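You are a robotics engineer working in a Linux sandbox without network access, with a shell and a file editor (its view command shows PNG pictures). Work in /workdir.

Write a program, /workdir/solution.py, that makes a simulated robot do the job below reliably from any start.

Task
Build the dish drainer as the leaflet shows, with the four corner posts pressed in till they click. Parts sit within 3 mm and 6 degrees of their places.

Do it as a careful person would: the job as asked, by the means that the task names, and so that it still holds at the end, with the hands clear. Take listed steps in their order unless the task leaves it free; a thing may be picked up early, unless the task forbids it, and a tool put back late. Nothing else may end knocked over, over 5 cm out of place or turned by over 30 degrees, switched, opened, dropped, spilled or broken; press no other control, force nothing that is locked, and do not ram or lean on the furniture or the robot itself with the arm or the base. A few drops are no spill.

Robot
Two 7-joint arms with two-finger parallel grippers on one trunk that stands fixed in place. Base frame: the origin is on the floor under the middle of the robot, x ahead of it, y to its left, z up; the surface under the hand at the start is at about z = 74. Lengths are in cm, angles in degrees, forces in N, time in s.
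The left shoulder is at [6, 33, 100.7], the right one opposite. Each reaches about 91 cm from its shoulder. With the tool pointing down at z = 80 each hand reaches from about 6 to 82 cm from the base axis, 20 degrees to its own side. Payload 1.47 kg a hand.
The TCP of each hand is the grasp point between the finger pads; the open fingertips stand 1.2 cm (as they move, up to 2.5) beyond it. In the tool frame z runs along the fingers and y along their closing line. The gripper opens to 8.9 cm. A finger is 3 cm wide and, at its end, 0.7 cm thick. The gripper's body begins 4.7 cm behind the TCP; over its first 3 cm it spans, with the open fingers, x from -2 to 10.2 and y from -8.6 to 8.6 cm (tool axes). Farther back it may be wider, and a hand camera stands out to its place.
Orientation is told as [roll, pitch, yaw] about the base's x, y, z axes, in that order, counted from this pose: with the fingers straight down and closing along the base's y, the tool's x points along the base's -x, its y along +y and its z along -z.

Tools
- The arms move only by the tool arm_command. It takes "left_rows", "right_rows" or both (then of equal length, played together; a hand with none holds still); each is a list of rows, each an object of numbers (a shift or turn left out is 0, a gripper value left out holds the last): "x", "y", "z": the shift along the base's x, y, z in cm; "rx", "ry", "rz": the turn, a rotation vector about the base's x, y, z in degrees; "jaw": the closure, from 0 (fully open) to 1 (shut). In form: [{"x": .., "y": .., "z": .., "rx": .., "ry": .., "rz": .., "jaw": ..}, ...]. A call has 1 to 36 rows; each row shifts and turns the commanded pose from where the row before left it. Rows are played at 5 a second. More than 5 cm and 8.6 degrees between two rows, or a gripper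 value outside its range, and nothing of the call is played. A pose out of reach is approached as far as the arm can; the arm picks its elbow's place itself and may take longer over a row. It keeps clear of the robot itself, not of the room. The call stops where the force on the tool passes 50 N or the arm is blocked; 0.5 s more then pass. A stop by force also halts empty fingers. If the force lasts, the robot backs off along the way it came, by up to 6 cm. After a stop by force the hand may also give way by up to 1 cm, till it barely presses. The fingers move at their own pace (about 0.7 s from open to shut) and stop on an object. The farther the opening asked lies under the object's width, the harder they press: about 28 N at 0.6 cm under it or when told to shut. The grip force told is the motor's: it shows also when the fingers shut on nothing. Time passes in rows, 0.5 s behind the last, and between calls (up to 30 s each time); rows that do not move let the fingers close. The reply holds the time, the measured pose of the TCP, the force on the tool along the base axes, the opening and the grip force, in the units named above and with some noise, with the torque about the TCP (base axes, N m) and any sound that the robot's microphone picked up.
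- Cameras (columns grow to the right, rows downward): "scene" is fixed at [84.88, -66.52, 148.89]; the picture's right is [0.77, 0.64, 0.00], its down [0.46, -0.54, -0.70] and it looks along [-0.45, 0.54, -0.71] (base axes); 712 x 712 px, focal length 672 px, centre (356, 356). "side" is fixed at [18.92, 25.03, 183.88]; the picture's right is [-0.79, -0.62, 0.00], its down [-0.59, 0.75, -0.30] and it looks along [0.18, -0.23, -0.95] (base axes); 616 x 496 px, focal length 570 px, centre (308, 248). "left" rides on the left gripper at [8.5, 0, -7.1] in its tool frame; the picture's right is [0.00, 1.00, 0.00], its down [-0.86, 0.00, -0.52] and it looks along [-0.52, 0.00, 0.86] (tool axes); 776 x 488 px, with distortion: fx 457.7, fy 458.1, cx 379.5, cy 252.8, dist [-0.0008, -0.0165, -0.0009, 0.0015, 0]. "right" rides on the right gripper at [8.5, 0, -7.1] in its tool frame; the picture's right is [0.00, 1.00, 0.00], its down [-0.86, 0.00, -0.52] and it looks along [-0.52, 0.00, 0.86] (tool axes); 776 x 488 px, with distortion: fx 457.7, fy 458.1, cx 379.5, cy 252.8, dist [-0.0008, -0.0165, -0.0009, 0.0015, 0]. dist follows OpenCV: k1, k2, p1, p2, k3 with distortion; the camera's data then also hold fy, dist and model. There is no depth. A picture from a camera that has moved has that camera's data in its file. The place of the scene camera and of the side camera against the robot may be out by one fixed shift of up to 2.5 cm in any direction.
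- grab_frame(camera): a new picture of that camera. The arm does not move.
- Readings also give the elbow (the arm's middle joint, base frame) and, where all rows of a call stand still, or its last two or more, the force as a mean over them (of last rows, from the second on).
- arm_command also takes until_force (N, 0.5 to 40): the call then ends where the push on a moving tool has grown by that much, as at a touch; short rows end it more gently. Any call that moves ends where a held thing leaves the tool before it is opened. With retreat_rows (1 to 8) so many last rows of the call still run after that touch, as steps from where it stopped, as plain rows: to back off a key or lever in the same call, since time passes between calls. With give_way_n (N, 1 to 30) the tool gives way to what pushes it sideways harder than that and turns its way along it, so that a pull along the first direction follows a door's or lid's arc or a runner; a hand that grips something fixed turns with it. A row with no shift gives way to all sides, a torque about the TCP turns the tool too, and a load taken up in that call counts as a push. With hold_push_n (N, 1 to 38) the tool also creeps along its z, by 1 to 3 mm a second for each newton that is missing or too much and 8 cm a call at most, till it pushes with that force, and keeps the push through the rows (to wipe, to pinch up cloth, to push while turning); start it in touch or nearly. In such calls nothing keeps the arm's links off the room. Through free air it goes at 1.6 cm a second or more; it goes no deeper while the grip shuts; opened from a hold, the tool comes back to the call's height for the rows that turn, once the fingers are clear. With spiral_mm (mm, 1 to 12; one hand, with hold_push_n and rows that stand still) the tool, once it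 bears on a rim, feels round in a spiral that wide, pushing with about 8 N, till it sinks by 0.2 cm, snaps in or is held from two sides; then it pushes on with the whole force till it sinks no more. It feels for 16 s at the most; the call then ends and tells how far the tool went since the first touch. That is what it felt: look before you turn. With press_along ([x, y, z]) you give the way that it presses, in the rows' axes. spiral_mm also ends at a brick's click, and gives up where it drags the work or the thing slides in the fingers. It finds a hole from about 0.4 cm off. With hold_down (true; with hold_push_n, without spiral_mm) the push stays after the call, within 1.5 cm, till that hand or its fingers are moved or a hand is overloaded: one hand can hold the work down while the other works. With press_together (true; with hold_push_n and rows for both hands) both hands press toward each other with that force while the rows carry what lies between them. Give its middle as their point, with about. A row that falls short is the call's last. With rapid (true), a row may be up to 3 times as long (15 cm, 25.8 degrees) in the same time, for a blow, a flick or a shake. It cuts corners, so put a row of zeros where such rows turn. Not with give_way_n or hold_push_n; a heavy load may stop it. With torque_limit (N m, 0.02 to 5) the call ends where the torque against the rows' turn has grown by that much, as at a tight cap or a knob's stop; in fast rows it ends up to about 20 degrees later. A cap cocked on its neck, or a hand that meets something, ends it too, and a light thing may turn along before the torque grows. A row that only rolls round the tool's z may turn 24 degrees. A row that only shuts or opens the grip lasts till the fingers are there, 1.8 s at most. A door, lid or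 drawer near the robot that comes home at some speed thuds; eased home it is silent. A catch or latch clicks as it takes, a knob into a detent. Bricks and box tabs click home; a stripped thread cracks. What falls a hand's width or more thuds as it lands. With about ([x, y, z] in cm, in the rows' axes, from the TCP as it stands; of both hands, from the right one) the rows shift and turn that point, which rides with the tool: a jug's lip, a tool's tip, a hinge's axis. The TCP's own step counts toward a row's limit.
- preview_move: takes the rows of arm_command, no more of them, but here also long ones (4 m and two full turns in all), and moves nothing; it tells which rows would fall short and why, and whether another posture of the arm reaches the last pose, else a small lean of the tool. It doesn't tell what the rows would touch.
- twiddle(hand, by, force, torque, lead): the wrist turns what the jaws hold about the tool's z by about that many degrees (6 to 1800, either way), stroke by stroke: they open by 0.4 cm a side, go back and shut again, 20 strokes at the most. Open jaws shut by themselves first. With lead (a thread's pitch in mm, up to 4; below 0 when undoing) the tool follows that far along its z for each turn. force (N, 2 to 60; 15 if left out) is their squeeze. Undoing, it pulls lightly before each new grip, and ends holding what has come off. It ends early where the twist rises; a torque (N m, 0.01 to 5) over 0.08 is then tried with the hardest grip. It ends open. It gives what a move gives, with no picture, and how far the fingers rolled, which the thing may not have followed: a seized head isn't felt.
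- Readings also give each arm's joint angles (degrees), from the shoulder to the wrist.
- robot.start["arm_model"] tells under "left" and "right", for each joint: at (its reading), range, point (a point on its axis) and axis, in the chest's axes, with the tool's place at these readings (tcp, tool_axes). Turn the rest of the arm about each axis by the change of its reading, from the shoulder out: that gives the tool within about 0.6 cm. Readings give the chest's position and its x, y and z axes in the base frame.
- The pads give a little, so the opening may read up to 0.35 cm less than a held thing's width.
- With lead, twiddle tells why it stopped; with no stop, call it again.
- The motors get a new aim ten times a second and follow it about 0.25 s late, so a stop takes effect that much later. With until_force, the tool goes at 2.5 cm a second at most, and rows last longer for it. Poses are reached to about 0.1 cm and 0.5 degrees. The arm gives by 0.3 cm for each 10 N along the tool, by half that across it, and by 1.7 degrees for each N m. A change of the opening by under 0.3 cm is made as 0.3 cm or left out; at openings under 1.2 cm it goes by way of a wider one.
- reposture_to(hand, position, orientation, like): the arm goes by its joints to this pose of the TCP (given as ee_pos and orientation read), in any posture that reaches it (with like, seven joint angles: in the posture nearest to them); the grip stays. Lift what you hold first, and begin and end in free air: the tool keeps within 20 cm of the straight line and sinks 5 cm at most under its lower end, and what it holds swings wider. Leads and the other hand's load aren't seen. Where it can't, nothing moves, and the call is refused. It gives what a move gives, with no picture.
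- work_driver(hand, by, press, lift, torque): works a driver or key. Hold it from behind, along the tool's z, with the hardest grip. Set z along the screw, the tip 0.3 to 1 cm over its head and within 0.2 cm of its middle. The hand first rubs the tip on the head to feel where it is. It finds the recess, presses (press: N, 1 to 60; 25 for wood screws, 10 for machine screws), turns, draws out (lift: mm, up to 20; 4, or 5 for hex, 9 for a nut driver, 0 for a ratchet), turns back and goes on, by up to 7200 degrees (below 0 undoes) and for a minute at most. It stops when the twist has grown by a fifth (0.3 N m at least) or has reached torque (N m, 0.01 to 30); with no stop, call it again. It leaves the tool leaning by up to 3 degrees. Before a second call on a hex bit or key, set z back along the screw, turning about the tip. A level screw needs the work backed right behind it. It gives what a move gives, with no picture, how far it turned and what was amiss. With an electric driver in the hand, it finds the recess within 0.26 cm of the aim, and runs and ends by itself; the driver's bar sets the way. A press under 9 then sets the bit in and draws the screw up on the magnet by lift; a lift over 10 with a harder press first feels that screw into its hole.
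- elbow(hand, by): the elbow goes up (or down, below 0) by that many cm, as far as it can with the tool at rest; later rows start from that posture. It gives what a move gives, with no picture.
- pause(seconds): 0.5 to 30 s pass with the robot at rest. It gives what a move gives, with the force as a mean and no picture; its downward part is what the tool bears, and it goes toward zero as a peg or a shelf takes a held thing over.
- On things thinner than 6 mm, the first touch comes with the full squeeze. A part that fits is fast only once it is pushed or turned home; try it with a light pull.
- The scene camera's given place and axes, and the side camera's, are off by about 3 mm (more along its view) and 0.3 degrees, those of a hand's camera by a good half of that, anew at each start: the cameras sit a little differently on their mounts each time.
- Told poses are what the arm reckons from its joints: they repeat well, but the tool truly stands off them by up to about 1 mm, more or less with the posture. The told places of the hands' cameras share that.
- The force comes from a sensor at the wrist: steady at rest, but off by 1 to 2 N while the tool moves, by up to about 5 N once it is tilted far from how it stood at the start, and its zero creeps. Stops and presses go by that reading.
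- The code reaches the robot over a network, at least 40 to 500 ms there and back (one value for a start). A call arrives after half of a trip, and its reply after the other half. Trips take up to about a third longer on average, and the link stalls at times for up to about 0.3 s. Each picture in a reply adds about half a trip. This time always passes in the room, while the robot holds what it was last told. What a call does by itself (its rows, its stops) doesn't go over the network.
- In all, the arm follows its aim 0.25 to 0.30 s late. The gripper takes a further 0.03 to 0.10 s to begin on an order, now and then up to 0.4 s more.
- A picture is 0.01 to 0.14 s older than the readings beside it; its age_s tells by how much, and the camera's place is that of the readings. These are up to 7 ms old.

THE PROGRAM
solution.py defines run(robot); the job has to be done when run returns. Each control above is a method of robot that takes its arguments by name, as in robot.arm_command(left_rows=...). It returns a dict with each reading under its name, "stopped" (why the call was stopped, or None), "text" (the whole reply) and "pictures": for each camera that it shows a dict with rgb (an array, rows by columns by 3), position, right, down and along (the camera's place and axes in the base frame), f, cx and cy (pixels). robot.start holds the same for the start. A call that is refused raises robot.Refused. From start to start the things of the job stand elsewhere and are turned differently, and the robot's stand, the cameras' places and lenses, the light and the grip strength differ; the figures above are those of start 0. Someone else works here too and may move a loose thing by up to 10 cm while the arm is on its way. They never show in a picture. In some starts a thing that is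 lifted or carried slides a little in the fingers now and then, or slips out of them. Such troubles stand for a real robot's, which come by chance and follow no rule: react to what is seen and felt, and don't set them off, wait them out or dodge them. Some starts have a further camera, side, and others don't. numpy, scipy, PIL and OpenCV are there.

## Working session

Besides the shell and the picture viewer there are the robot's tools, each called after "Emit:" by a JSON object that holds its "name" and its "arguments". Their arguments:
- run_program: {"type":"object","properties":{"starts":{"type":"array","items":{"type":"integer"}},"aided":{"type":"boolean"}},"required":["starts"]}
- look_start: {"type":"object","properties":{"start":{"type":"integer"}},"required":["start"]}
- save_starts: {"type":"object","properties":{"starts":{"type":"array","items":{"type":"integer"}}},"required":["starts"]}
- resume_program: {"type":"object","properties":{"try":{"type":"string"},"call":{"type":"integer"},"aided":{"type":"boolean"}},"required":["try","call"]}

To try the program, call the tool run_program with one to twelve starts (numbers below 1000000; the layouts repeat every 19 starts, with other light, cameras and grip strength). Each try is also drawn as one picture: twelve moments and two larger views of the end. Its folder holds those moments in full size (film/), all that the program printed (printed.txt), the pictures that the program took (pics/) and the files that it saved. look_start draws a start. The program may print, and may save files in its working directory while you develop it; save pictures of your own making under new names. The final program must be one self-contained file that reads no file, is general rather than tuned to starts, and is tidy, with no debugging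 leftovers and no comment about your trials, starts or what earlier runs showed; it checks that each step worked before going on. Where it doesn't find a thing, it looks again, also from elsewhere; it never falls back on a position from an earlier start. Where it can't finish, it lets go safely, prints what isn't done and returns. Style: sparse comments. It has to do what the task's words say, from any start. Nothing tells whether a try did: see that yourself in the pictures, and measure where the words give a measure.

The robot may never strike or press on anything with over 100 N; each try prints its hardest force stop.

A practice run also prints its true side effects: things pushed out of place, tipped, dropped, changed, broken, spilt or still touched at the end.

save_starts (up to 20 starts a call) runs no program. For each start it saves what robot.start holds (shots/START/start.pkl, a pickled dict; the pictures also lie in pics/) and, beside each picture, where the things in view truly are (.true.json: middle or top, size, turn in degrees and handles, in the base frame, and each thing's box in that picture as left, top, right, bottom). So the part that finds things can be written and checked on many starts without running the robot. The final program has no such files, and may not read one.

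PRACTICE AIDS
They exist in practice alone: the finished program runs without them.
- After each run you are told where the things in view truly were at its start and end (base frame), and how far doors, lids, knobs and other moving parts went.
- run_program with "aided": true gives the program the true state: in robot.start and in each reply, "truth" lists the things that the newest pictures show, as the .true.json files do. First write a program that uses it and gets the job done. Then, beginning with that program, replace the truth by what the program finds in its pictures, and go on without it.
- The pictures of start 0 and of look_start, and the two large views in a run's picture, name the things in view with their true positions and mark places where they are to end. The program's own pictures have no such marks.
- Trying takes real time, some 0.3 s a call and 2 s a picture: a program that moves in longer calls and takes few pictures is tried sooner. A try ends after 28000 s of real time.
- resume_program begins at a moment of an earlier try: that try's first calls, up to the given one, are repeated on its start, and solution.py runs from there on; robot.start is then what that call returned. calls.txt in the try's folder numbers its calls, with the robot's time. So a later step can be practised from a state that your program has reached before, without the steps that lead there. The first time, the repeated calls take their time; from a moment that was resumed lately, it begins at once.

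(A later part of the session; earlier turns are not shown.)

```bash
cd /workdir; ls -la; ls src lib runs v
```

```text
total 56
drwxr-xr-x  9 agent agent 4096 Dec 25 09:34 .
drwxr-xr-x 22 root  root  4096 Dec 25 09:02 ..
drwxr-xr-x  2 agent agent 4096 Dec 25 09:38 lib
drwxr-xr-x  2 agent agent 4096 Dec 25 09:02 pics
drwxr-xr-x  4 agent agent 4096 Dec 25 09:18 runs
drwxr-xr-x 21 agent agent 4096 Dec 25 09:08 shots
-rw-r--r--  1 agent agent 4823 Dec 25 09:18 solution.py
drwxr-xr-x  2 agent agent 4096 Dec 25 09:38 src
drwxr-xr-x  3 agent agent 4096 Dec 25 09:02 start0
-rw-r--r--  1 agent agent  534 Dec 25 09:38 t1.py
-rw-r--r--  1 agent agent 1038 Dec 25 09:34 t2.py
drwxr-xr-x  2 agent agent 4096 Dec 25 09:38 v
lib:
base.py
cam.py
data16.py
dev.py
mont.py
shots.py

runs:
002_start0
003_start16

src:
10_geom.py
20_shapes.py
30_fit.py
40_find.py

v:
a.png
b.png
fit.pkl
fit2.pkl
sc0.png
sc12.png
sc18.png
sc6.png
shapes_param.py
```

```bash
cd /workdir; cat src/10_geom.py src/20_shapes.py
```

```text
"""Builds the dish drainer: every part is located by fitting its edge model to hand-camera
pictures, carried by whichever arm can reach, and inserted under sight and touch."""
import itertools

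import cv2
import numpy as np
from scipy.spatial.transform import Rotation

EX, EY, EZ = np.eye(3)
TABLE = 74.0


# ---------------------------------------------------------------- frames

def frame(p=(0, 0, 0), yaw=0., pitch=0., roll=0.):
    T = np.eye(4)
    T[:3, :3] = Rotation.from_euler('xyz', [roll, pitch, yaw], degrees=True).as_matrix()
    T[:3, 3] = p
    return T


def twist(v):
    T = np.eye(4)
    T[:3, :3] = Rotation.from_rotvec(v[3:]).as_matrix()
    T[:3, 3] = v[:3]
    return T


def untwist(T):
    return np.r_[T[:3, 3], Rotation.from_matrix(T[:3, :3]).as_rotvec()]


def inv(T):
    U = np.eye(4)
    U[:3, :3] = T[:3, :3].T
    U[:3, 3] = -T[:3, :3].T @ T[:3, 3]
    return U


def put(T, p):
    return np.asarray(p, float) @ T[:3, :3].T + T[:3, 3]


def shifted(T, d):
    U = T.copy()
    U[:3, 3] += d
    return U


def norm(v):
    return np.linalg.norm(v, axis=-1)


def unit(v):
    v = np.asarray(v, float)
    return v / np.maximum(norm(v), 1e-9)[..., None]


def yaw_of(T):
    return np.degrees(np.arctan2(T[1, 0], T[0, 0]))


def angle(a, b):
    return np.degrees(np.arccos(np.clip(unit(a) @ unit(b), -1, 1)))


def wrap(a):
    return (a + 180.) % 360. - 180.


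def along(a, b):
    """A frame midway between a and b whose z runs from a to b."""
    z = unit(np.subtract(b, a))
    x = unit(np.cross(EY if abs(z[1]) < .9 else EX, z))
    T = np.eye(4)
    T[:3] = np.c_[x, np.cross(z, x), z, np.add(a, b) / 2]
    return T


class Solids:
    """Boxes and cylinders: frames, half sizes, roundness and the body that each belongs to."""

    def __init__(self, items):
        self.items = items
        self.T = np.array([i[0] for i in items]).reshape(-1, 4, 4)
        self.half = np.array([i[1] for i in items]).reshape(-1, 3)
        self.round = np.array([i[2] for i in items], bool)
        self.owner = np.array([id(i[3]) for i in items])

    def near(self, p, radius):
        keep = self.distance(np.array([p])).min(0) < radius if self.items else []
        return Solids([i for i, k in zip(self.items, keep) if k])

    def distance(self, P):
        q = np.abs(np.einsum('mji,nmj->nmi', self.T[:, :3, :3], P[:, None] - self.T[:, :3, 3], optimize=True))
        q[:, self.round, 0] = np.hypot(q[:, self.round, 0], q[:, self.round, 1])
        q[:, self.round, 1] = 0
        q -= self.half
        return norm(np.maximum(q, 0)) + np.minimum(q.max(-1), 0)

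    def gap(self, P):
        return self.distance(P).min() if self.items else 9.

    def hide(self, P, eye, own, margin=.08):
        """Which of the points P on the body own cannot be seen from eye."""
        hidden = np.zeros(len(P), bool)
        to, span = self.T[:, :3, 3] - eye, norm(P - eye)
        d = (P - eye) / span[:, None]
        n, m = np.nonzero((to ** 2).sum(1) - (d @ to.T) ** 2 < (norm(self.half) + 2 * margin) ** 2)
        h = self.half[m] + np.where(self.owner[m] == id(own), -.025, margin)[:, None]
        o = np.einsum('kji,kj->ki', self.T[m, :3, :3], P[n] - self.T[m, :3, 3])
        v = np.einsum('kji,kj->ki', self.T[m, :3, :3], -d[n]) + 1e-9
        t0, t1 = (-h - o) / v, (h - o) / v
        lo, hi = np.minimum(t0, t1), np.maximum(t0, t1)
        k = self.round[m]
        a, b = (v[k, :2] ** 2).sum(1), (o[k, :2] * v[k, :2]).sum(1)
        root = np.sqrt(np.maximum(b * b - a * ((o[k, :2] ** 2).sum(1) - h[k, 0] ** 2), 0))
        lo[k, :2], hi[k, :2] = ((-b - root) / a)[:, None], ((-b + root) / a)[:, None]
        hidden[n[np.minimum(hi.min(1), span[n]) > np.maximum(lo.max(1), .3) + 1e-6]] = True
        return hidden


# ---------------------------------------------------------------- the parts

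class Shape:
    """Edge samples and solids of a part; its origin is the middle of its underside and z is up.
    A sample is a point and a tangent. It may tell the way to its brighter side; on a rounded
    outline it has a signed radius and may tell which way that outline faces."""

    def __init__(self):
        self.rows, self.solids = [], []

    def edge(self, P, tangent, bright=0., radius=0., facing=0.):
        n = np.ones((len(P), 3))
        self.rows.append(np.c_[P, n * unit(tangent), n * bright, n * facing, n[:, 0] * radius])

    def line(self, a, b, step=.4, **marks):
        n = max(2, round(norm(np.subtract(b, a)) / step))
        self.edge(a + np.outer((np.arange(n) + .5) / n, np.subtract(b, a)), np.subtract(b, a), **marks)

    def circle(self, x, y, z, r, bright=0, n=16):
        a = (np.arange(n) + .5) * 2 * np.pi / n
        out = np.c_[np.cos(a), np.sin(a), 0 * a]
        self.edge((x, y, z) + r * out, np.cross(EZ, out), bright * out)

    def outline(self, x, y, z, hx, hy, corner=0., bright=0, step=.4):
        a, b, q = hx - corner, hy - corner, np.radians([15, 45, 75])
        for s, t in SIGNS:
            self.line((x + s * hx, y, z), (x + s * hx, y + t * b, z), step, bright=bright * s * EX)
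            self.line((x, y + t * hy, z), (x + s * a, y + t * hy, z), step, bright=bright * t * EY)
            if corner:
                out = np.c_[s * np.cos(q), t * np.sin(q), 0 * q]
                self.edge((x + s * a, y + t * b, z) + corner * out, np.cross(EZ, out), bright * out)

    def box(self, x, y, z0, z1, hx, hy, is_round=False):
        self.solids.append((frame((x, y, (z0 + z1) / 2)), (hx, hy, (z1 - z0) / 2), is_round))

    def walls(self, x, z0, z1, hx, hy, thick):
        for s in (-1, 1):
            self.box(x + s * (hx - thick / 2), 0, z0, z1, thick / 2, hy)
            self.box(x, s * (hy - thick / 2), z0, z1, hx, thick / 2)

    def block(self, x, y, z0, z1, hx, hy, foot=True, step=.4):
        self.box(x, y, z0, z1, hx, hy)
        for z in (z1, z0)[:1 + foot]:
            self.outline(x, y, z, hx, hy, step=step)
        for s, t in SIGNS:
            self.line((x + s * hx, y + t * hy, z0), (x + s * hx, y + t * hy, z1), step)

    def bevel(self, a, b, r, facing, step=.4):
        for s in (-r, r):
            self.line(a, b, step, radius=s, facing=unit(facing))

    def rod(self, a, b, r, step=.25):
        self.solids.append((along(a, b), (r, r, norm(np.subtract(b, a)) / 2), True))
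        self.bevel(a, b, r, (0, 0, 0), step)

    def done(self):
        E = np.vstack(self.rows)
        self.P, self.tangent, self.bright, self.facing, self.radius = E[:, :3], E[:, 3:6], E[:, 6:9], E[:, 9:12], E[:, 12]
        self.skin = np.vstack([put(F, box_skin(np.multiply(half, (.85, .85, 1) if is_round else 1), .7))
                               for F, half, is_round in self.solids])
        self.middle = (self.skin.min(0) + self.skin.max(0)) / 2
        return self


def box_skin(half, step):
    """Points spread over the surface of a box."""
    P = np.stack(np.meshgrid(*(np.linspace(-h, h, int(np.ceil(2 * h / step)) + 1) for h in half)), -1).reshape(-1, 3)
    return P[(np.abs(P) > np.subtract(half, 1e-6)).any(1)]


SIGNS = list(itertools.product((-1, 1), repeat=2))
FLOOR, SOCKET_TOP, PIN_TOP, FRAME_TOP = .45, 2.45, 2.12, 1.89
SOCKET_X, SOCKET_Y, RUNNER_X, RUNNER_Y, FRAME_X = 12.2, 8.2, -3.2, 4., 9.4
HOOP_HOLES, PEG_HOLES, SHOULDER = (np.arange(6) - 2.5) * 2.5, (-4.5, 4.5), 6.6


def base_shape():
    s = Shape()
    s.box(0, 0, 0, FLOOR, 14, 10)
    s.walls(0, 0, 1.98, 14, 10, .28)
    s.outline(0, 0, 1.98, 14, 10, 1.24, step=.8)
    s.outline(0, 0, 1.98, 13.72, 9.72, .96, 1, .8)
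    s.walls(FRAME_X, 0, FRAME_TOP, 2.86, 4.61, .3)
    s.outline(FRAME_X, 0, FRAME_TOP, 2.86, 4.61, bright=-1)
    s.outline(FRAME_X, 0, FRAME_TOP, 2.56, 4.31, bright=1)
    for i, j in SIGNS:
        x, y = i * SOCKET_X, j * SOCKET_Y
        s.box(x, y, 0, SOCKET_TOP, 1.1, 1.1, True)
        s.circle(x, y, SOCKET_TOP, 1.1, -1, 32)
        s.circle(x, y, SOCKET_TOP, .715, 1, 32)
        x, y = RUNNER_X + i * 7.9, j * RUNNER_Y
        s.rod((x, y, FLOOR + .1), (x, y, PIN_TOP - .35), .4)
        s.circle(x, y, PIN_TOP, .24, -1, 10)
    return s.done()


def bar_shape(hx, hy, height, holes):
    s = Shape()
    s.block(0, 0, 0, height, hx, hy)
    for (x, r), z in itertools.product(holes, (0, height)):
        s.circle(x, 0, z, r, 1, 14)
    return s.done()


def hoop_shape():
    s = Shape()
    a = np.radians(np.arange(0, 181, 15))
    path = np.vstack([(0, 4, .3), np.c_[0 * a, 4.01 * np.cos(a), 4.05 + 4.01 * np.sin(a)], (0, -4, .3)])
    for p, q in zip(path, path[1:]):
        s.rod(p, q, .3, .35)
    for y in (-4, 4):
        s.circle(0, y, 0, .16, n=12)
    return s.done()


def holder_shape():
    s = Shape()
    a, b = 1.8, 3.55
    s.box(0, 0, 0, 7.9, 2.47, b)
    s.box(0, 0, 0, 7.9, a, 4.22)
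    s.outline(0, 0, 8.5, 2.24, 3.99, .44, 1)
    for i in (-1, 1):
        s.box(i * 2.37, 0, 7.9, 8.48, .1, b)
        s.box(0, i * 4.12, 7.9, 8.48, a, .1)
        for z, r, up in ((8.42, .1, 1), (.2, .2, -1)):
            s.bevel((i * (2.5 - r), -b, z), (i * (2.5 - r), b, z), r, (i, 0, up))
            s.bevel((-a, i * (4.25 - r), z), (a, i * (4.25 - r), z), r, (0, i, up))
    for i, j in SIGNS:
        s.box(i * a, j * b, 0, 7.9, .68, .68, True)
        s.bevel((i * a, j * b, .3), (i * a, j * b, 8.2), .7, (i, j, 0))
        for k in (-1, 1):
            s.line((i * 1.98, j * .32 + k * .11, 8.02), (i * 2.2, j * .32 + k * .11, 8.02), .08, bright=-k * EY)
    return s.done()


def divider_shape():
    s = Shape()
    s.block(0, 0, 0, 9.7, 2.125, .15, step=.3)
    return s.done()


def post_shape():
    s = Shape()
    s.rod((0, 0, .2), (0, 0, SHOULDER), .7)
    s.rod((0, 0, SHOULDER), (0, 0, 7.75), .4)
    s.circle(0, 0, .2, .7, n=24)
    s.circle(0, 0, SHOULDER, .7, n=24)
    s.circle(0, 0, 8.1, .24, n=10)
    return s.done()


def peg_shape():
    s = Shape()
    s.rod((0, 0, .35), (0, 0, 1.2), .4)
    s.rod((0, 0, 1.2), (0, 0, 5.22), .63)
    s.rod((0, 0, 5.22), (0, 0, 6.2), .65)
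    for z, r, n in ((0, .24, 12), (1.2, .63, 20), (5.22, .65, 20), (6.4, .45, 14)):
        s.circle(0, 0, z, r, n=n)
    return s.done()


def board_shape(hx, hy, bars):
    s = Shape()
    s.block(0, 0, 0, 1, hx, hy, False, .8)
    for x, y, top, bx, by in bars:
        s.block(x, y, 1, top, bx, by, False, .6)
    return s.done()


SHAPES = dict(
    base=base_shape(), hoop=hoop_shape(), holder=holder_shape(), divider=divider_shape(), post=post_shape(), peg=peg_shape(),
    runner=bar_shape(8.8, 1., 1.6, [(-7.9, .4), (7.9, .4)] + [(x, .315) for x in HOOP_HOLES]),
    rail=bar_shape(13.5, .9, 1.4, [(x, .425) for x in (-SOCKET_X, SOCKET_X) + PEG_HOLES]),
    tray=board_shape(14.48, 14, [(0, 10.8, 3., 12.5, 1.4), (0, 5.5, 2.6, 12.5, 1.1), (-7, -1, 3.2, 1.2, 2.8)]),
    rack=board_shape(14.48, 13, [(4, 0, 3.42, .9, 12), (12, 0, 3.42, .9, 12)]))


class Body:
    """A thing in the room; its pose is kept against its parent (another body, a hand or the room)."""

    def __init__(self, kind, local, parent=None):
        self.kind, self.local, self.parent = kind, local, parent

    @property
    def shape(self):
        return SHAPES[self.kind]

    def pose(self, view=None):
        return self.local if self.parent is None else self.parent.pose(view) @ self.local

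    def attach(self, parent):
        T = self.pose()
        self.parent = parent
        self.local = T if parent is None else inv(parent.pose()) @ T

    def line(self):
        return [self] + (self.parent.line() if isinstance(self.parent, Body) else [])

    def solids(self, view=None):
        T = self.pose(view)
        return [(T @ F, half, is_round, self) for F, half, is_round in self.shape.solids]


def finger_reach(width):
    """How far the fingertips stand beyond the TCP at this opening."""
    return np.interp(width, (0, 1.5, 3, 4.5, 6, 7.5, 8.9), (2.5, 2.52, 2.48, 2.35, 2.12, 1.75, 1.2))


def hand_boxes(width):
    """The gripper as boxes in the tool frame, each as its x, y and z range."""
    w, tip = width / 2, finger_reach(width)
    out, low = np.interp(width, (0, 3, 6, 8.9), (5.3, 6.5, 7.8, 8.7)), np.interp(width, (0, 3, 6, 8.9), (3.6, 4., 4.8, 6.))
    half = [(1.55, w, w + .7, tip - 3.9, tip), (.8, w + .7, w + 1.3, tip - 3.9, tip - .8),
            (1.5, w, w + 1.75, tip - 7.3, tip - 3.9), (.75, w + 1.7, w + 2.8, tip - 7.3, tip - 4.9),
            (.75, w + 2.7, out, -low - 3.5, -low + .4)]
    boxes = [(-x, x, *sorted((s * y0, s * y1)), z0, z1) for x, y0, y1, z0, z1 in half for s in (-1, 1)]
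    return boxes + [(-2.8, 3., -5., 5., -9., -4.5), (-3.8, 3.8, -5., 5., -20., -9.), (-5.9, -3., -2.2, 2.2, -11.8, -7.9),
                    (7.2, 10.9, -1.8, 1.8, -9.8, -6.2), (3., 8., -.6, .6, -12.5, -9.)]


def hand_solids(T, width):
    return [(T @ frame(np.reshape(b, (3, 2)).mean(1)), np.diff(np.reshape(b, (3, 2))).ravel() / 2, False, None)
            for b in hand_boxes(width)]
```

```bash
cd /workdir; cat src/30_fit.py src/40_find.py; cat lib/dev.py lib/shots.py lib/base.py lib/data16.py
```

```text
# ---------------------------------------------------------------- pictures and edge fitting

class View:
    """One undistorted picture, with the hands as they stood. The camera is told @ lens.local."""

    def __init__(self, picture, lens, hands):
        self.K = np.array([[picture['f'], 0, picture['cx']], [0, picture.get('fy', picture['f']), picture['cy']], [0, 0, 1.]])
        rgb = np.ascontiguousarray(picture['rgb'], np.float32)
        self.size = rgb.shape[1::-1]
        grid = cv2.initUndistortRectifyMap(self.K, np.array(picture.get('dist', [0] * 5), float), None, self.K, self.size, cv2.CV_32F)
        rgb = cv2.remap(rgb, *grid, cv2.INTER_CUBIC, borderMode=cv2.BORDER_REPLICATE)
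        light = rgb @ np.float32([.3, .55, .15])
        warm = cv2.GaussianBlur(rgb[..., 0] - rgb[..., 2], (0, 0), .9)
        self.image = cv2.GaussianBlur(np.dstack([light, warm]), (0, 0), .7)
        self.told, self.lens, self.hands = told_camera(picture), lens, hands
        self.slack = Body(None, np.eye(4))

    def camera(self):
        return shifted(self.told @ self.lens.local, self.slack.local[:3, 3])

    def project(self, P):
        c = put(inv(self.camera()), P)
        z = np.maximum(c[..., 2:], 1e-3)
        return c[..., :2] / z * self.K.diagonal()[:2] + self.K[:2, 2], c

    def inside(self, uv, pad=3):
        return ((uv > pad) & (uv < np.array(self.size) - 1 - pad)).all(-1)

    def sample(self, uv):
        uv = uv.astype(np.float32)
        return cv2.remap(self.image, uv[..., 0], uv[..., 1], cv2.INTER_CUBIC, borderMode=cv2.BORDER_REPLICATE)

    def blockers(self, bodies):
        hands = [s for T, w in self.hands.values() for s in hand_solids(T, w) if norm(s[0][:3, 3] - self.told[:3, 3]) > 5]
        return Solids([s for b in bodies for s in b.solids(self)] + hands)


def told_camera(picture):
    T = np.eye(4)
    T[:3, :3] = Rotation.from_matrix(np.c_[picture['right'], picture['down'], picture['along']]).as_matrix()
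    T[:3, 3] = picture['position']
    return T


class Edges:
    """The samples of one body that show in one view, and the picture's edges near each of them."""

    def __init__(self, view, body, blockers):
        self.view, self.body, self.index = view, body, np.arange(len(body.shape.P))
        P, tangent, _ = self.world()
        eye = view.camera()[:3, 3]
        uv, c = view.project(P)
        s, T = body.shape, body.pose(view)
        faces = (unit(put(inv(T), P) - s.P) * s.facing).sum(1) >= .68 * norm(s.facing)
        k = np.flatnonzero(faces & view.inside(uv) & (c[:, 2] > 3) & (norm(np.cross(tangent, unit(eye - P))) > .2))
        self.index = k[~blockers.hide(P[k], eye, body)]

    def world(self):
        s, k, T = self.body.shape, self.index, self.body.pose(self.view)
        P, tangent = put(T, s.P[k]), s.tangent[k] @ T[:3, :3].T
        across = unit(np.cross(tangent, self.view.camera()[:3, 3] - P))
        return P + across * s.radius[k, None], tangent, s.bright[k] @ T[:3, :3].T

    def search(self, reach):
        """Finds the four strongest edges across each sample, within reach (cm) of it."""
        P, tangent, bright = self.world()
        uv, c = self.view.project(P)
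        t = unit(self.view.project(P + .01 * tangent)[0] - uv)
        self.normal = t[:, ::-1] * (1, -1)
        sign = np.sign(((self.view.project(P + .01 * bright)[0] - uv) * self.normal).sum(1))[:, None]
        self.scale = self.view.K[0, 0] / c[:, 2]
        n = int(min(40, reach * self.scale.max() + 3) * 2)
        s = np.arange(-n, n + 1) / 2
        profile = sum(self.view.sample((uv + o * t)[:, None] + s[:, None] * self.normal[:, None]) for o in (-1.2, 0, 1.2)) / 3
        g = profile[:, 2:] - profile[:, :-2]
        power = np.hypot(g[..., 0], .8 * g[..., 1]) * np.where(sign * g[..., 0] < 0, .15, 1)
        power /= 1.5 + .025 * profile[:, 1:-1, 0]
        a, b, d = power[:, :-2], power[:, 1:-1], power[:, 2:]
        peak = np.where((b > a) & (b >= d), b, 0)
        best = np.argsort(-peak, axis=1)[:, :4]
        place = s[2:-2] + .25 * (a - d) / np.minimum(a - 2 * b + d, -1e-6)
        self.place = np.take_along_axis(place, best, 1) + (uv * self.normal).sum(1)[:, None]
        strength = np.take_along_axis(peak, best, 1) ** 2
        self.strength = strength / (1.5 + strength)

    def match(self, spread):
        """Each sample's way to its edge (pixels), its weight, and how that way changes as the point moves."""
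        P = self.world()[0]
        uv, c = self.view.project(P)
        off = self.place - (uv * self.normal).sum(1)[:, None]
        sigma = np.maximum(spread * self.scale, .55)[:, None]
        w = self.strength * np.exp(-.5 * (off / sigma) ** 2)
        total = w.sum(1) + 1e-9
        nf = self.normal * self.view.K.diagonal()[:2] / c[:, 2:]
        slope = np.c_[nf, -(nf * c[:, :2]).sum(1) / c[:, 2]] @ self.view.camera()[:3, :3].T
        return P, (w * off).sum(1) / total, total / (total + .3) / sigma[:, 0] ** 2, slope

    def support(self):
        off = self.place - (self.view.project(self.world()[0])[0] * self.normal).sum(1)[:, None]
        return (self.strength * np.exp(-.5 * (off / np.maximum(.035 * self.scale, 1.)[:, None]) ** 2)).max(1)


class Free:
    """Lets a body move in a fit, by about shift (cm) and turn (degrees) along and about the axes of
    pivot, a frame in the body's own coordinates."""

    def __init__(self, body, shift, turn, pivot=np.eye(4)):
        self.body, self.pivot, self.start, self.x = body, pivot, body.local.copy(), np.zeros(6)
        self.sigma = np.r_[np.ones(3) * shift, np.radians(np.ones(3) * turn)] + 1e-5

    def step(self, dx):
        self.x += dx
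        self.body.local = self.start @ self.pivot @ twist(self.x) @ inv(self.pivot)

    def slopes(self, edges, P, slope):
        view = edges.view
        if self.body is view.slack:
            return np.c_[-slope, 0 * slope]
        if self.body is view.lens:
            F, slope = view.camera(), -slope
        elif self.body in edges.body.line():
            F = self.body.pose(view) @ self.pivot
        else:
            return None
        return np.c_[slope @ F[:3, :3], np.cross(P - F[:3, 3], slope) @ F[:3, :3]]


def fit(views, bodies, free, scene, reach=.4):
    """Moves the free bodies till the edges of bodies lie on those in the views. Returns for each body
    the share of its visible samples that found an edge, and their number."""
    spreads = [s for s in (1., .6, .35, .2, .12, .07) if s < reach] + [.04, .02]
    prior = np.concatenate([f.sigma for f in free]) ** -2 if free else None
    for stage, spread in enumerate(spreads if free else spreads[-1:]):
        if stage == 0 or spread in (.2, .04):
            sets = []
            for view in views:
                blockers = view.blockers(scene)
                sets += [e for e in (Edges(view, b, blockers) for b in bodies) if len(e.index) > 3]
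        for e in sets:
            e.search(2.5 * spread)
        for _ in range(4 if free else 0):
            H, g = np.diag(prior), -prior * np.concatenate([f.x for f in free])
            for e in sets:
                P, off, weight, slope = e.match(spread)
                blocks = [(i, J) for i, J in enumerate(f.slopes(e, P, slope) for f in free) if J is not None]
                if blocks:
                    k = np.concatenate([np.arange(6) + 6 * i for i, _ in blocks])
                    J = np.hstack([J for _, J in blocks])
                    JW = J.T * weight * .3
                    H[np.ix_(k, k)] += JW @ J
                    g[k] += JW @ off
            for f, dx in zip(free, np.linalg.solve(H, g).reshape(-1, 6)):
                f.step(dx)
    found = {b: np.concatenate([e.support() for e in sets if e.body is b] + [[]]) for b in bodies}
    return {b: (s.mean() if len(s) else 0., len(s)) for b, s in found.items()}


# ---------------------------------------------------------------- searching the table

CELL = .2


class TopView:
    """Pictures laid flat at chosen heights: how edges run there and how much it looks like wood.
    What the hands or the known bodies cover is left out."""

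    def __init__(self, views, centre, half, known):
        self.views, self.known, self.levels = views, known, {}
        self.corner = np.subtract(centre[:2], half)
        self.shape = np.ceil(2 * np.ones(2) * half / CELL).astype(int)

    def clear(self, view, z):
        mask = np.ones(view.size[::-1], np.uint8)
        for T, half, _, _ in view.blockers(self.known).items:
            P = put(T, np.array(list(itertools.product(*zip(np.negative(half) - .1, np.add(half, .1))))))
            uv, c = view.project(P)
            if P[:, 2].max() > z and c[:, 2].min() > 1:
                cv2.fillConvexPoly(mask, cv2.convexHull(uv.round().astype(np.int32)), 0)
        return mask

    def level(self, z):
        if z not in self.levels:
            P = np.dstack([np.moveaxis(np.indices(self.shape), 0, -1) * CELL + self.corner, np.full(self.shape, z)])
            total = np.zeros((*self.shape, 5), np.float32)
            for view in self.views:
                uv, c = view.project(P)
                uv = uv.clip(-9, 9999).astype(np.float32)
                seen = cv2.remap(self.clear(view, z), uv[..., 0], uv[..., 1], cv2.INTER_NEAREST) * (c[..., 2] > 3)
                flat = cv2.remap(cv2.GaussianBlur(view.image, (0, 0), .8), uv[..., 0], uv[..., 1], cv2.INTER_LINEAR)
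                light = np.maximum(flat[..., 0], 0) + 25
                flat = np.dstack([np.log(light), flat[..., 1] / light])
                gx, gy = np.gradient(flat, axis=(0, 1))
                xx, xy, yy = (gx * gx).sum(-1), (gx * gy).sum(-1), (gy * gy).sum(-1)
                runs = cv2.GaussianBlur(np.dstack([xx - yy, 2 * xy]) / (xx + yy + .06 ** 2)[..., None], (0, 0), .8)
                total += np.dstack([runs, flat, np.ones(self.shape)]) * cv2.erode(seen, np.ones((3, 3)))[..., None]
            self.levels[z] = total[..., :4] / (total[..., 4:] + 1e-3), np.minimum(total[..., 4], 1)
        return self.levels[z]

    def score(self, plan, yaw, tone):
        """How well a plan, turned by yaw, fits with its middle on each cell."""
        P, across, inner, outer, top = plan
        R = frame(yaw=yaw)
        n = int(norm(np.vstack([P, outer])[:, :2]).max() / CELL) + 2

        def total(field, points, values):
            stamp = np.zeros((2 * n + 1, 2 * n + 1), np.float32)
            np.add.at(stamp, tuple((put(R, points)[:, :2] / CELL + n).round().astype(int).T), values)
            return cv2.filter2D(field, -1, stamp, borderType=cv2.BORDER_CONSTANT)

        heights, turn, score = np.round(P[:, 2]), 2 * (across + np.radians(yaw)), 0
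        for z in np.unique(heights):
            k = heights == z
            field = self.level(round(P[k, 2].mean(), 1))[0]
            score += total(field[..., 0], P[k], np.cos(turn[k])) + total(field[..., 1], P[k], np.sin(turn[k]))
        score /= len(P)
        if tone:
            field, seen = self.level(top)
            value = (np.sign(tone) * .4 * field[..., 2] - field[..., 3]) * seen
            a, b = total(seen, inner, 1), total(seen, outer, 1)
            contrast = total(value, inner, 1) / (a + 1) - total(value, outer, 1) / (b + 1)
            score += abs(tone) * contrast.clip(-1, .45) * a / len(inner) * (b > .2 * len(outer))
        return score


def plan_of(kind, rest):
    """What shows from above of a part resting at the pose rest: level edges, inside and surroundings."""
    body = Body(kind, rest)
    s, solids = body.shape, Solids(body.solids())
    P, tangent = put(rest, s.P), s.tangent @ rest[:3, :3].T
    across = unit(np.cross(tangent, EZ))
    P = P + across * s.radius[:, None]
    sky = rest[:3, 3] + 1e4 * EZ
    k = (abs(tangent[:, 2]) < .3) & ~solids.hide(P, sky, body) & (P[:, 2] > P[:, 2].max() - 2.6)
    k &= ~Solids([(T, np.add(h, (.06, .06, 0)), r, o) for T, h, r, o in solids.items]).hide(P + .3 * EZ, sky, body)
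    top = round(float(np.median(P[k, 2])), 1)
    lo, hi = P.min(0) - 1.2, P.max(0) + 1.2
    grid = np.stack(np.meshgrid(np.arange(lo[0], hi[0], CELL), np.arange(lo[1], hi[1], CELL), [top - .1]), -1).reshape(-1, 3)
    gap = solids.distance(grid).min(1)
    return P[k], np.arctan2(across[k, 1], across[k, 0]), grid[gap < 0], grid[(gap > .35) & (gap < 1.1)], top


def propose(top, kind, rests, yaws, tone=0., count=4):
    """The best places for a part, as (score, pose). A rest is its pose when lying at x = y = 0."""
    found = []
    for rest in rests:
        plan = plan_of(kind, rest)
        scores = np.array([top.score(plan, yaw, tone) for yaw in yaws])
        best, pick = scores.max(0), scores.argmax(0)
        for _ in range(count):
            i, j = np.unravel_index(best.argmax(), best.shape)
            found.append((best[i, j], frame((*(top.corner + (i * CELL, j * CELL)), 0), yaws[pick[i, j]]) @ rest))
            best[max(0, i - 12):i + 13, max(0, j - 12):j + 13] = -9
    return sorted(found, key=lambda f: -f[0])
import glob,pickle,sys,numpy as np,cv2
sys.path.insert(0,'/workdir/lib')
from mont import mont
exec(compile(''.join(open(f).read() for f in sorted(glob.glob('/workdir/src/*.py'))),'src','exec'))
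np.set_printoptions(precision=3,suppress=True,linewidth=170)
def draw(view,bodies,scene=None,zoom=1,box=None,gamma=.8):
    im=view.image.astype(np.float32); l,w=im[...,0],im[...,1]
    im=np.dstack([l-.7*w,l,l+.3*w]).clip(0,255); im=(255*(im/255)**gamma).astype(np.uint8)
    x0,y0,x1,y1=box or (0,0,*view.size)
    im=cv2.resize(im[y0:y1,x0:x1],None,fx=zoom,fy=zoom,interpolation=cv2.INTER_CUBIC)
    bl=view.blockers(scene or bodies)
    for b in bodies:
        e=Edges(view,b,bl)
        if len(e.index)<1: continue
        e.search(.05); s=e.support()
        for uv,q in zip(view.project(e.world()[0])[0],s):
            p=((uv-(x0,y0)+.5)*zoom-.5)
            c=(0,255,0) if q>.35 else (0,0,255)
            if zoom>=2: cv2.circle(im,tuple(int(round(a*16)) for a in p),14,c,-1,cv2.LINE_AA,4)
            else: cv2.circle(im,tuple(int(round(a*16)) for a in p),10,c,-1,cv2.LINE_AA,4)
    return im
def desc(T): return np.r_[T[:3,3],Rotation.from_matrix(T[:3,:3]).as_euler('xyz',degrees=True)]
def fitdims(views,bodies,free,scene,names,spreads=(.2,.12,.07,.04,.03,.02,.02),sig=.3):
    D0={n:D[n] for n in names}
    for spread in spreads:
        sets=[]
        for v in views:
            bl=v.blockers(scene); sets+=[e for e in (Edges(v,b,bl) for b in bodies) if len(e.index)>3]
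        for e in sets: e.search(2.5*spread)
        ms=[e.match(spread) for e in sets]
        dP=[]
        for n in names:
            old=dict(SHAPES); D[n]+=1e-5; SHAPES.update(make_shapes())
            dP.append([(e.world()[0]-m[0])/1e-5 if len(SHAPES[e.body.kind].P)==len(old[e.body.kind].P) else 0*m[0] for e,m in zip(sets,ms)]); D[n]-=1e-5; SHAPES.update(old)
        prior=np.r_[np.concatenate([f.sigma for f in free])**-2,np.ones(len(names))/sig**2]
        H=np.diag(prior); g=-prior*np.r_[np.concatenate([f.x for f in free]),[D[n]-D0[n] for n in names]]
        for k,(e,(P,off,w,slope)) in enumerate(zip(sets,ms)):
            J=np.hstack([(lambda j: np.zeros((len(P),6)) if j is None else j)(f.slopes(e,P,slope)) for f in free]+[(d[k]*slope).sum(1)[:,None] for d in dP])
            H+=(J.T*w*.3)@J; g+=(J.T*w*.3)@off
        dx=np.linalg.solve(H,g)*1.3; sd=np.sqrt(np.diag(np.linalg.inv(H)))
        for i,f in enumerate(free): f.step(dx[6*i:6*i+6])
        for n,d in zip(names,dx[6*len(free):]): D[n]+=d
        SHAPES.update(make_shapes())
    print(', '.join(f'{n}={D[n]:.3f}({s:.3f})' for n,s in zip(names,sd[6*len(free):])))
from dev import *
import json
def shot(i):
    s=pickle.load(open(f'/workdir/shots/{i}/start.pkl','rb'))
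    hands={a:(frame(s[a+'_ee_pos'],*s[a+'_orientation'][::-1])@np.diag([-1,1,-1,1.]),s[a+'_grip_width']) for a in ('left','right')}
    V={c:View(p,Body(None,np.eye(4)),hands) for c,p in s['pictures'].items()}
    return s,V,json.load(open(f'/workdir/shots/{i}/pics/000_scene.true.json'))['things']
import numpy as np, cv2, pickle
from scipy.spatial.transform import Rotation as Rot
R0 = np.diag([-1., 1., -1.])
def ori(yaw=0., pitch=0., roll=0.):
    return Rot.from_euler('xyz', [roll, pitch, yaw], degrees=True).as_matrix() @ R0
class Arm:
    def __init__(s, robot, side):
        s.robot, s.side = robot, side
        s.take(robot.start); s.cp = s.p.copy(); s.ca = np.array(robot.start[side+'_orientation'][::-1],float)
    def take(s, r):
        s.r = r
        s.p = np.array(r[s.side + '_ee_pos'], float)
        s.R = Rot.from_euler('xyz', r[s.side + '_orientation'], degrees=True).as_matrix() @ R0
        s.f = np.array(r[s.side + '_contact_force']); s.w = r[s.side + '_grip_width']
    def rows(s, p, a=None, step=4.5):
        a = s.ca if a is None else np.r_[a,0,0][:3].astype(float)
        d = np.array(p, float) - s.cp
        n = int(max(1, np.ceil(np.linalg.norm(d) / step), np.ceil(np.linalg.norm(a-s.ca) / 8)))
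        out=[]
        for i in range(n):
            rv=Rot.from_matrix(ori(*(s.ca+(a-s.ca)*(i+1)/n))@ori(*(s.ca+(a-s.ca)*i/n)).T).as_rotvec(degrees=True)
            out.append(dict(zip(('x', 'y', 'z', 'rx', 'ry', 'rz'), map(float, np.r_[d/n, rv]))))
        s.cp, s.ca = np.array(p, float), a
        return out
    def cmd(s, rows, **k):
        for i in range(0, len(rows), 36):
            r = s.robot.arm_command(**{s.side + '_rows': rows[i:i + 36]}, **k); s.take(r)
        return r
    def go(s, p, a=None, step=4.5, **k):
        r = s.cmd(s.rows(p, a, step), **k)
        print(s.side, 'go', np.round(p, 2), s.ca,'->', s.p, r[s.side + '_orientation'], s.f, r['stopped'], r[s.side+'_joint angles'])
        if np.linalg.norm(s.p-s.cp)>0.6 or r['stopped']:
            print('SHORT',r['text'][-300:]); s.cp=s.p.copy()
        return r
    def jaw(s, w):
        r=s.cmd([{'jaw': float(np.clip(1 - w / 8.9, 0, 1))}]); print('jaw',w,s.w,r[s.side+'_grip_force'],s.f); return r
    def cam(s,c,yaw,pitch=0):
        s.go(np.array(c)-ori(yaw,pitch)@np.array([8.5,0,-7.1]),(yaw,pitch))
    def see(s,t,d,yaw,pitch=0):
        s.cam(np.array(t)-d*ori(yaw,pitch)@np.array([-.517,0,.856]),yaw,pitch)
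LOG=[]
def snap(A,tag,*arms):
    p = A.robot.grab_frame(camera=A.side)['pictures'][A.side]
    LOG.append(dict(tag=tag,side=A.side,pic=p,arms={a.side:(a.p,a.R,a.w) for a in (A,)+arms}))
def dump(): pickle.dump(LOG,open('log.pkl','wb'))
from dev import *
L=pickle.load(open('/workdir/runs/003_start16/log.pkl','rb'))
lens={a:Body(None,np.eye(4)) for a in ('left','right')}
def mk(l):
    hands={}
    for a,(p,R,w) in l['arms'].items():
        T=np.eye(4);T[:3,:3]=R;T[:3,3]=p;hands[a]=(T,w)
    return View(l['pic'],lens[l['side']],hands)
V=[mk(l) for l in L]
```

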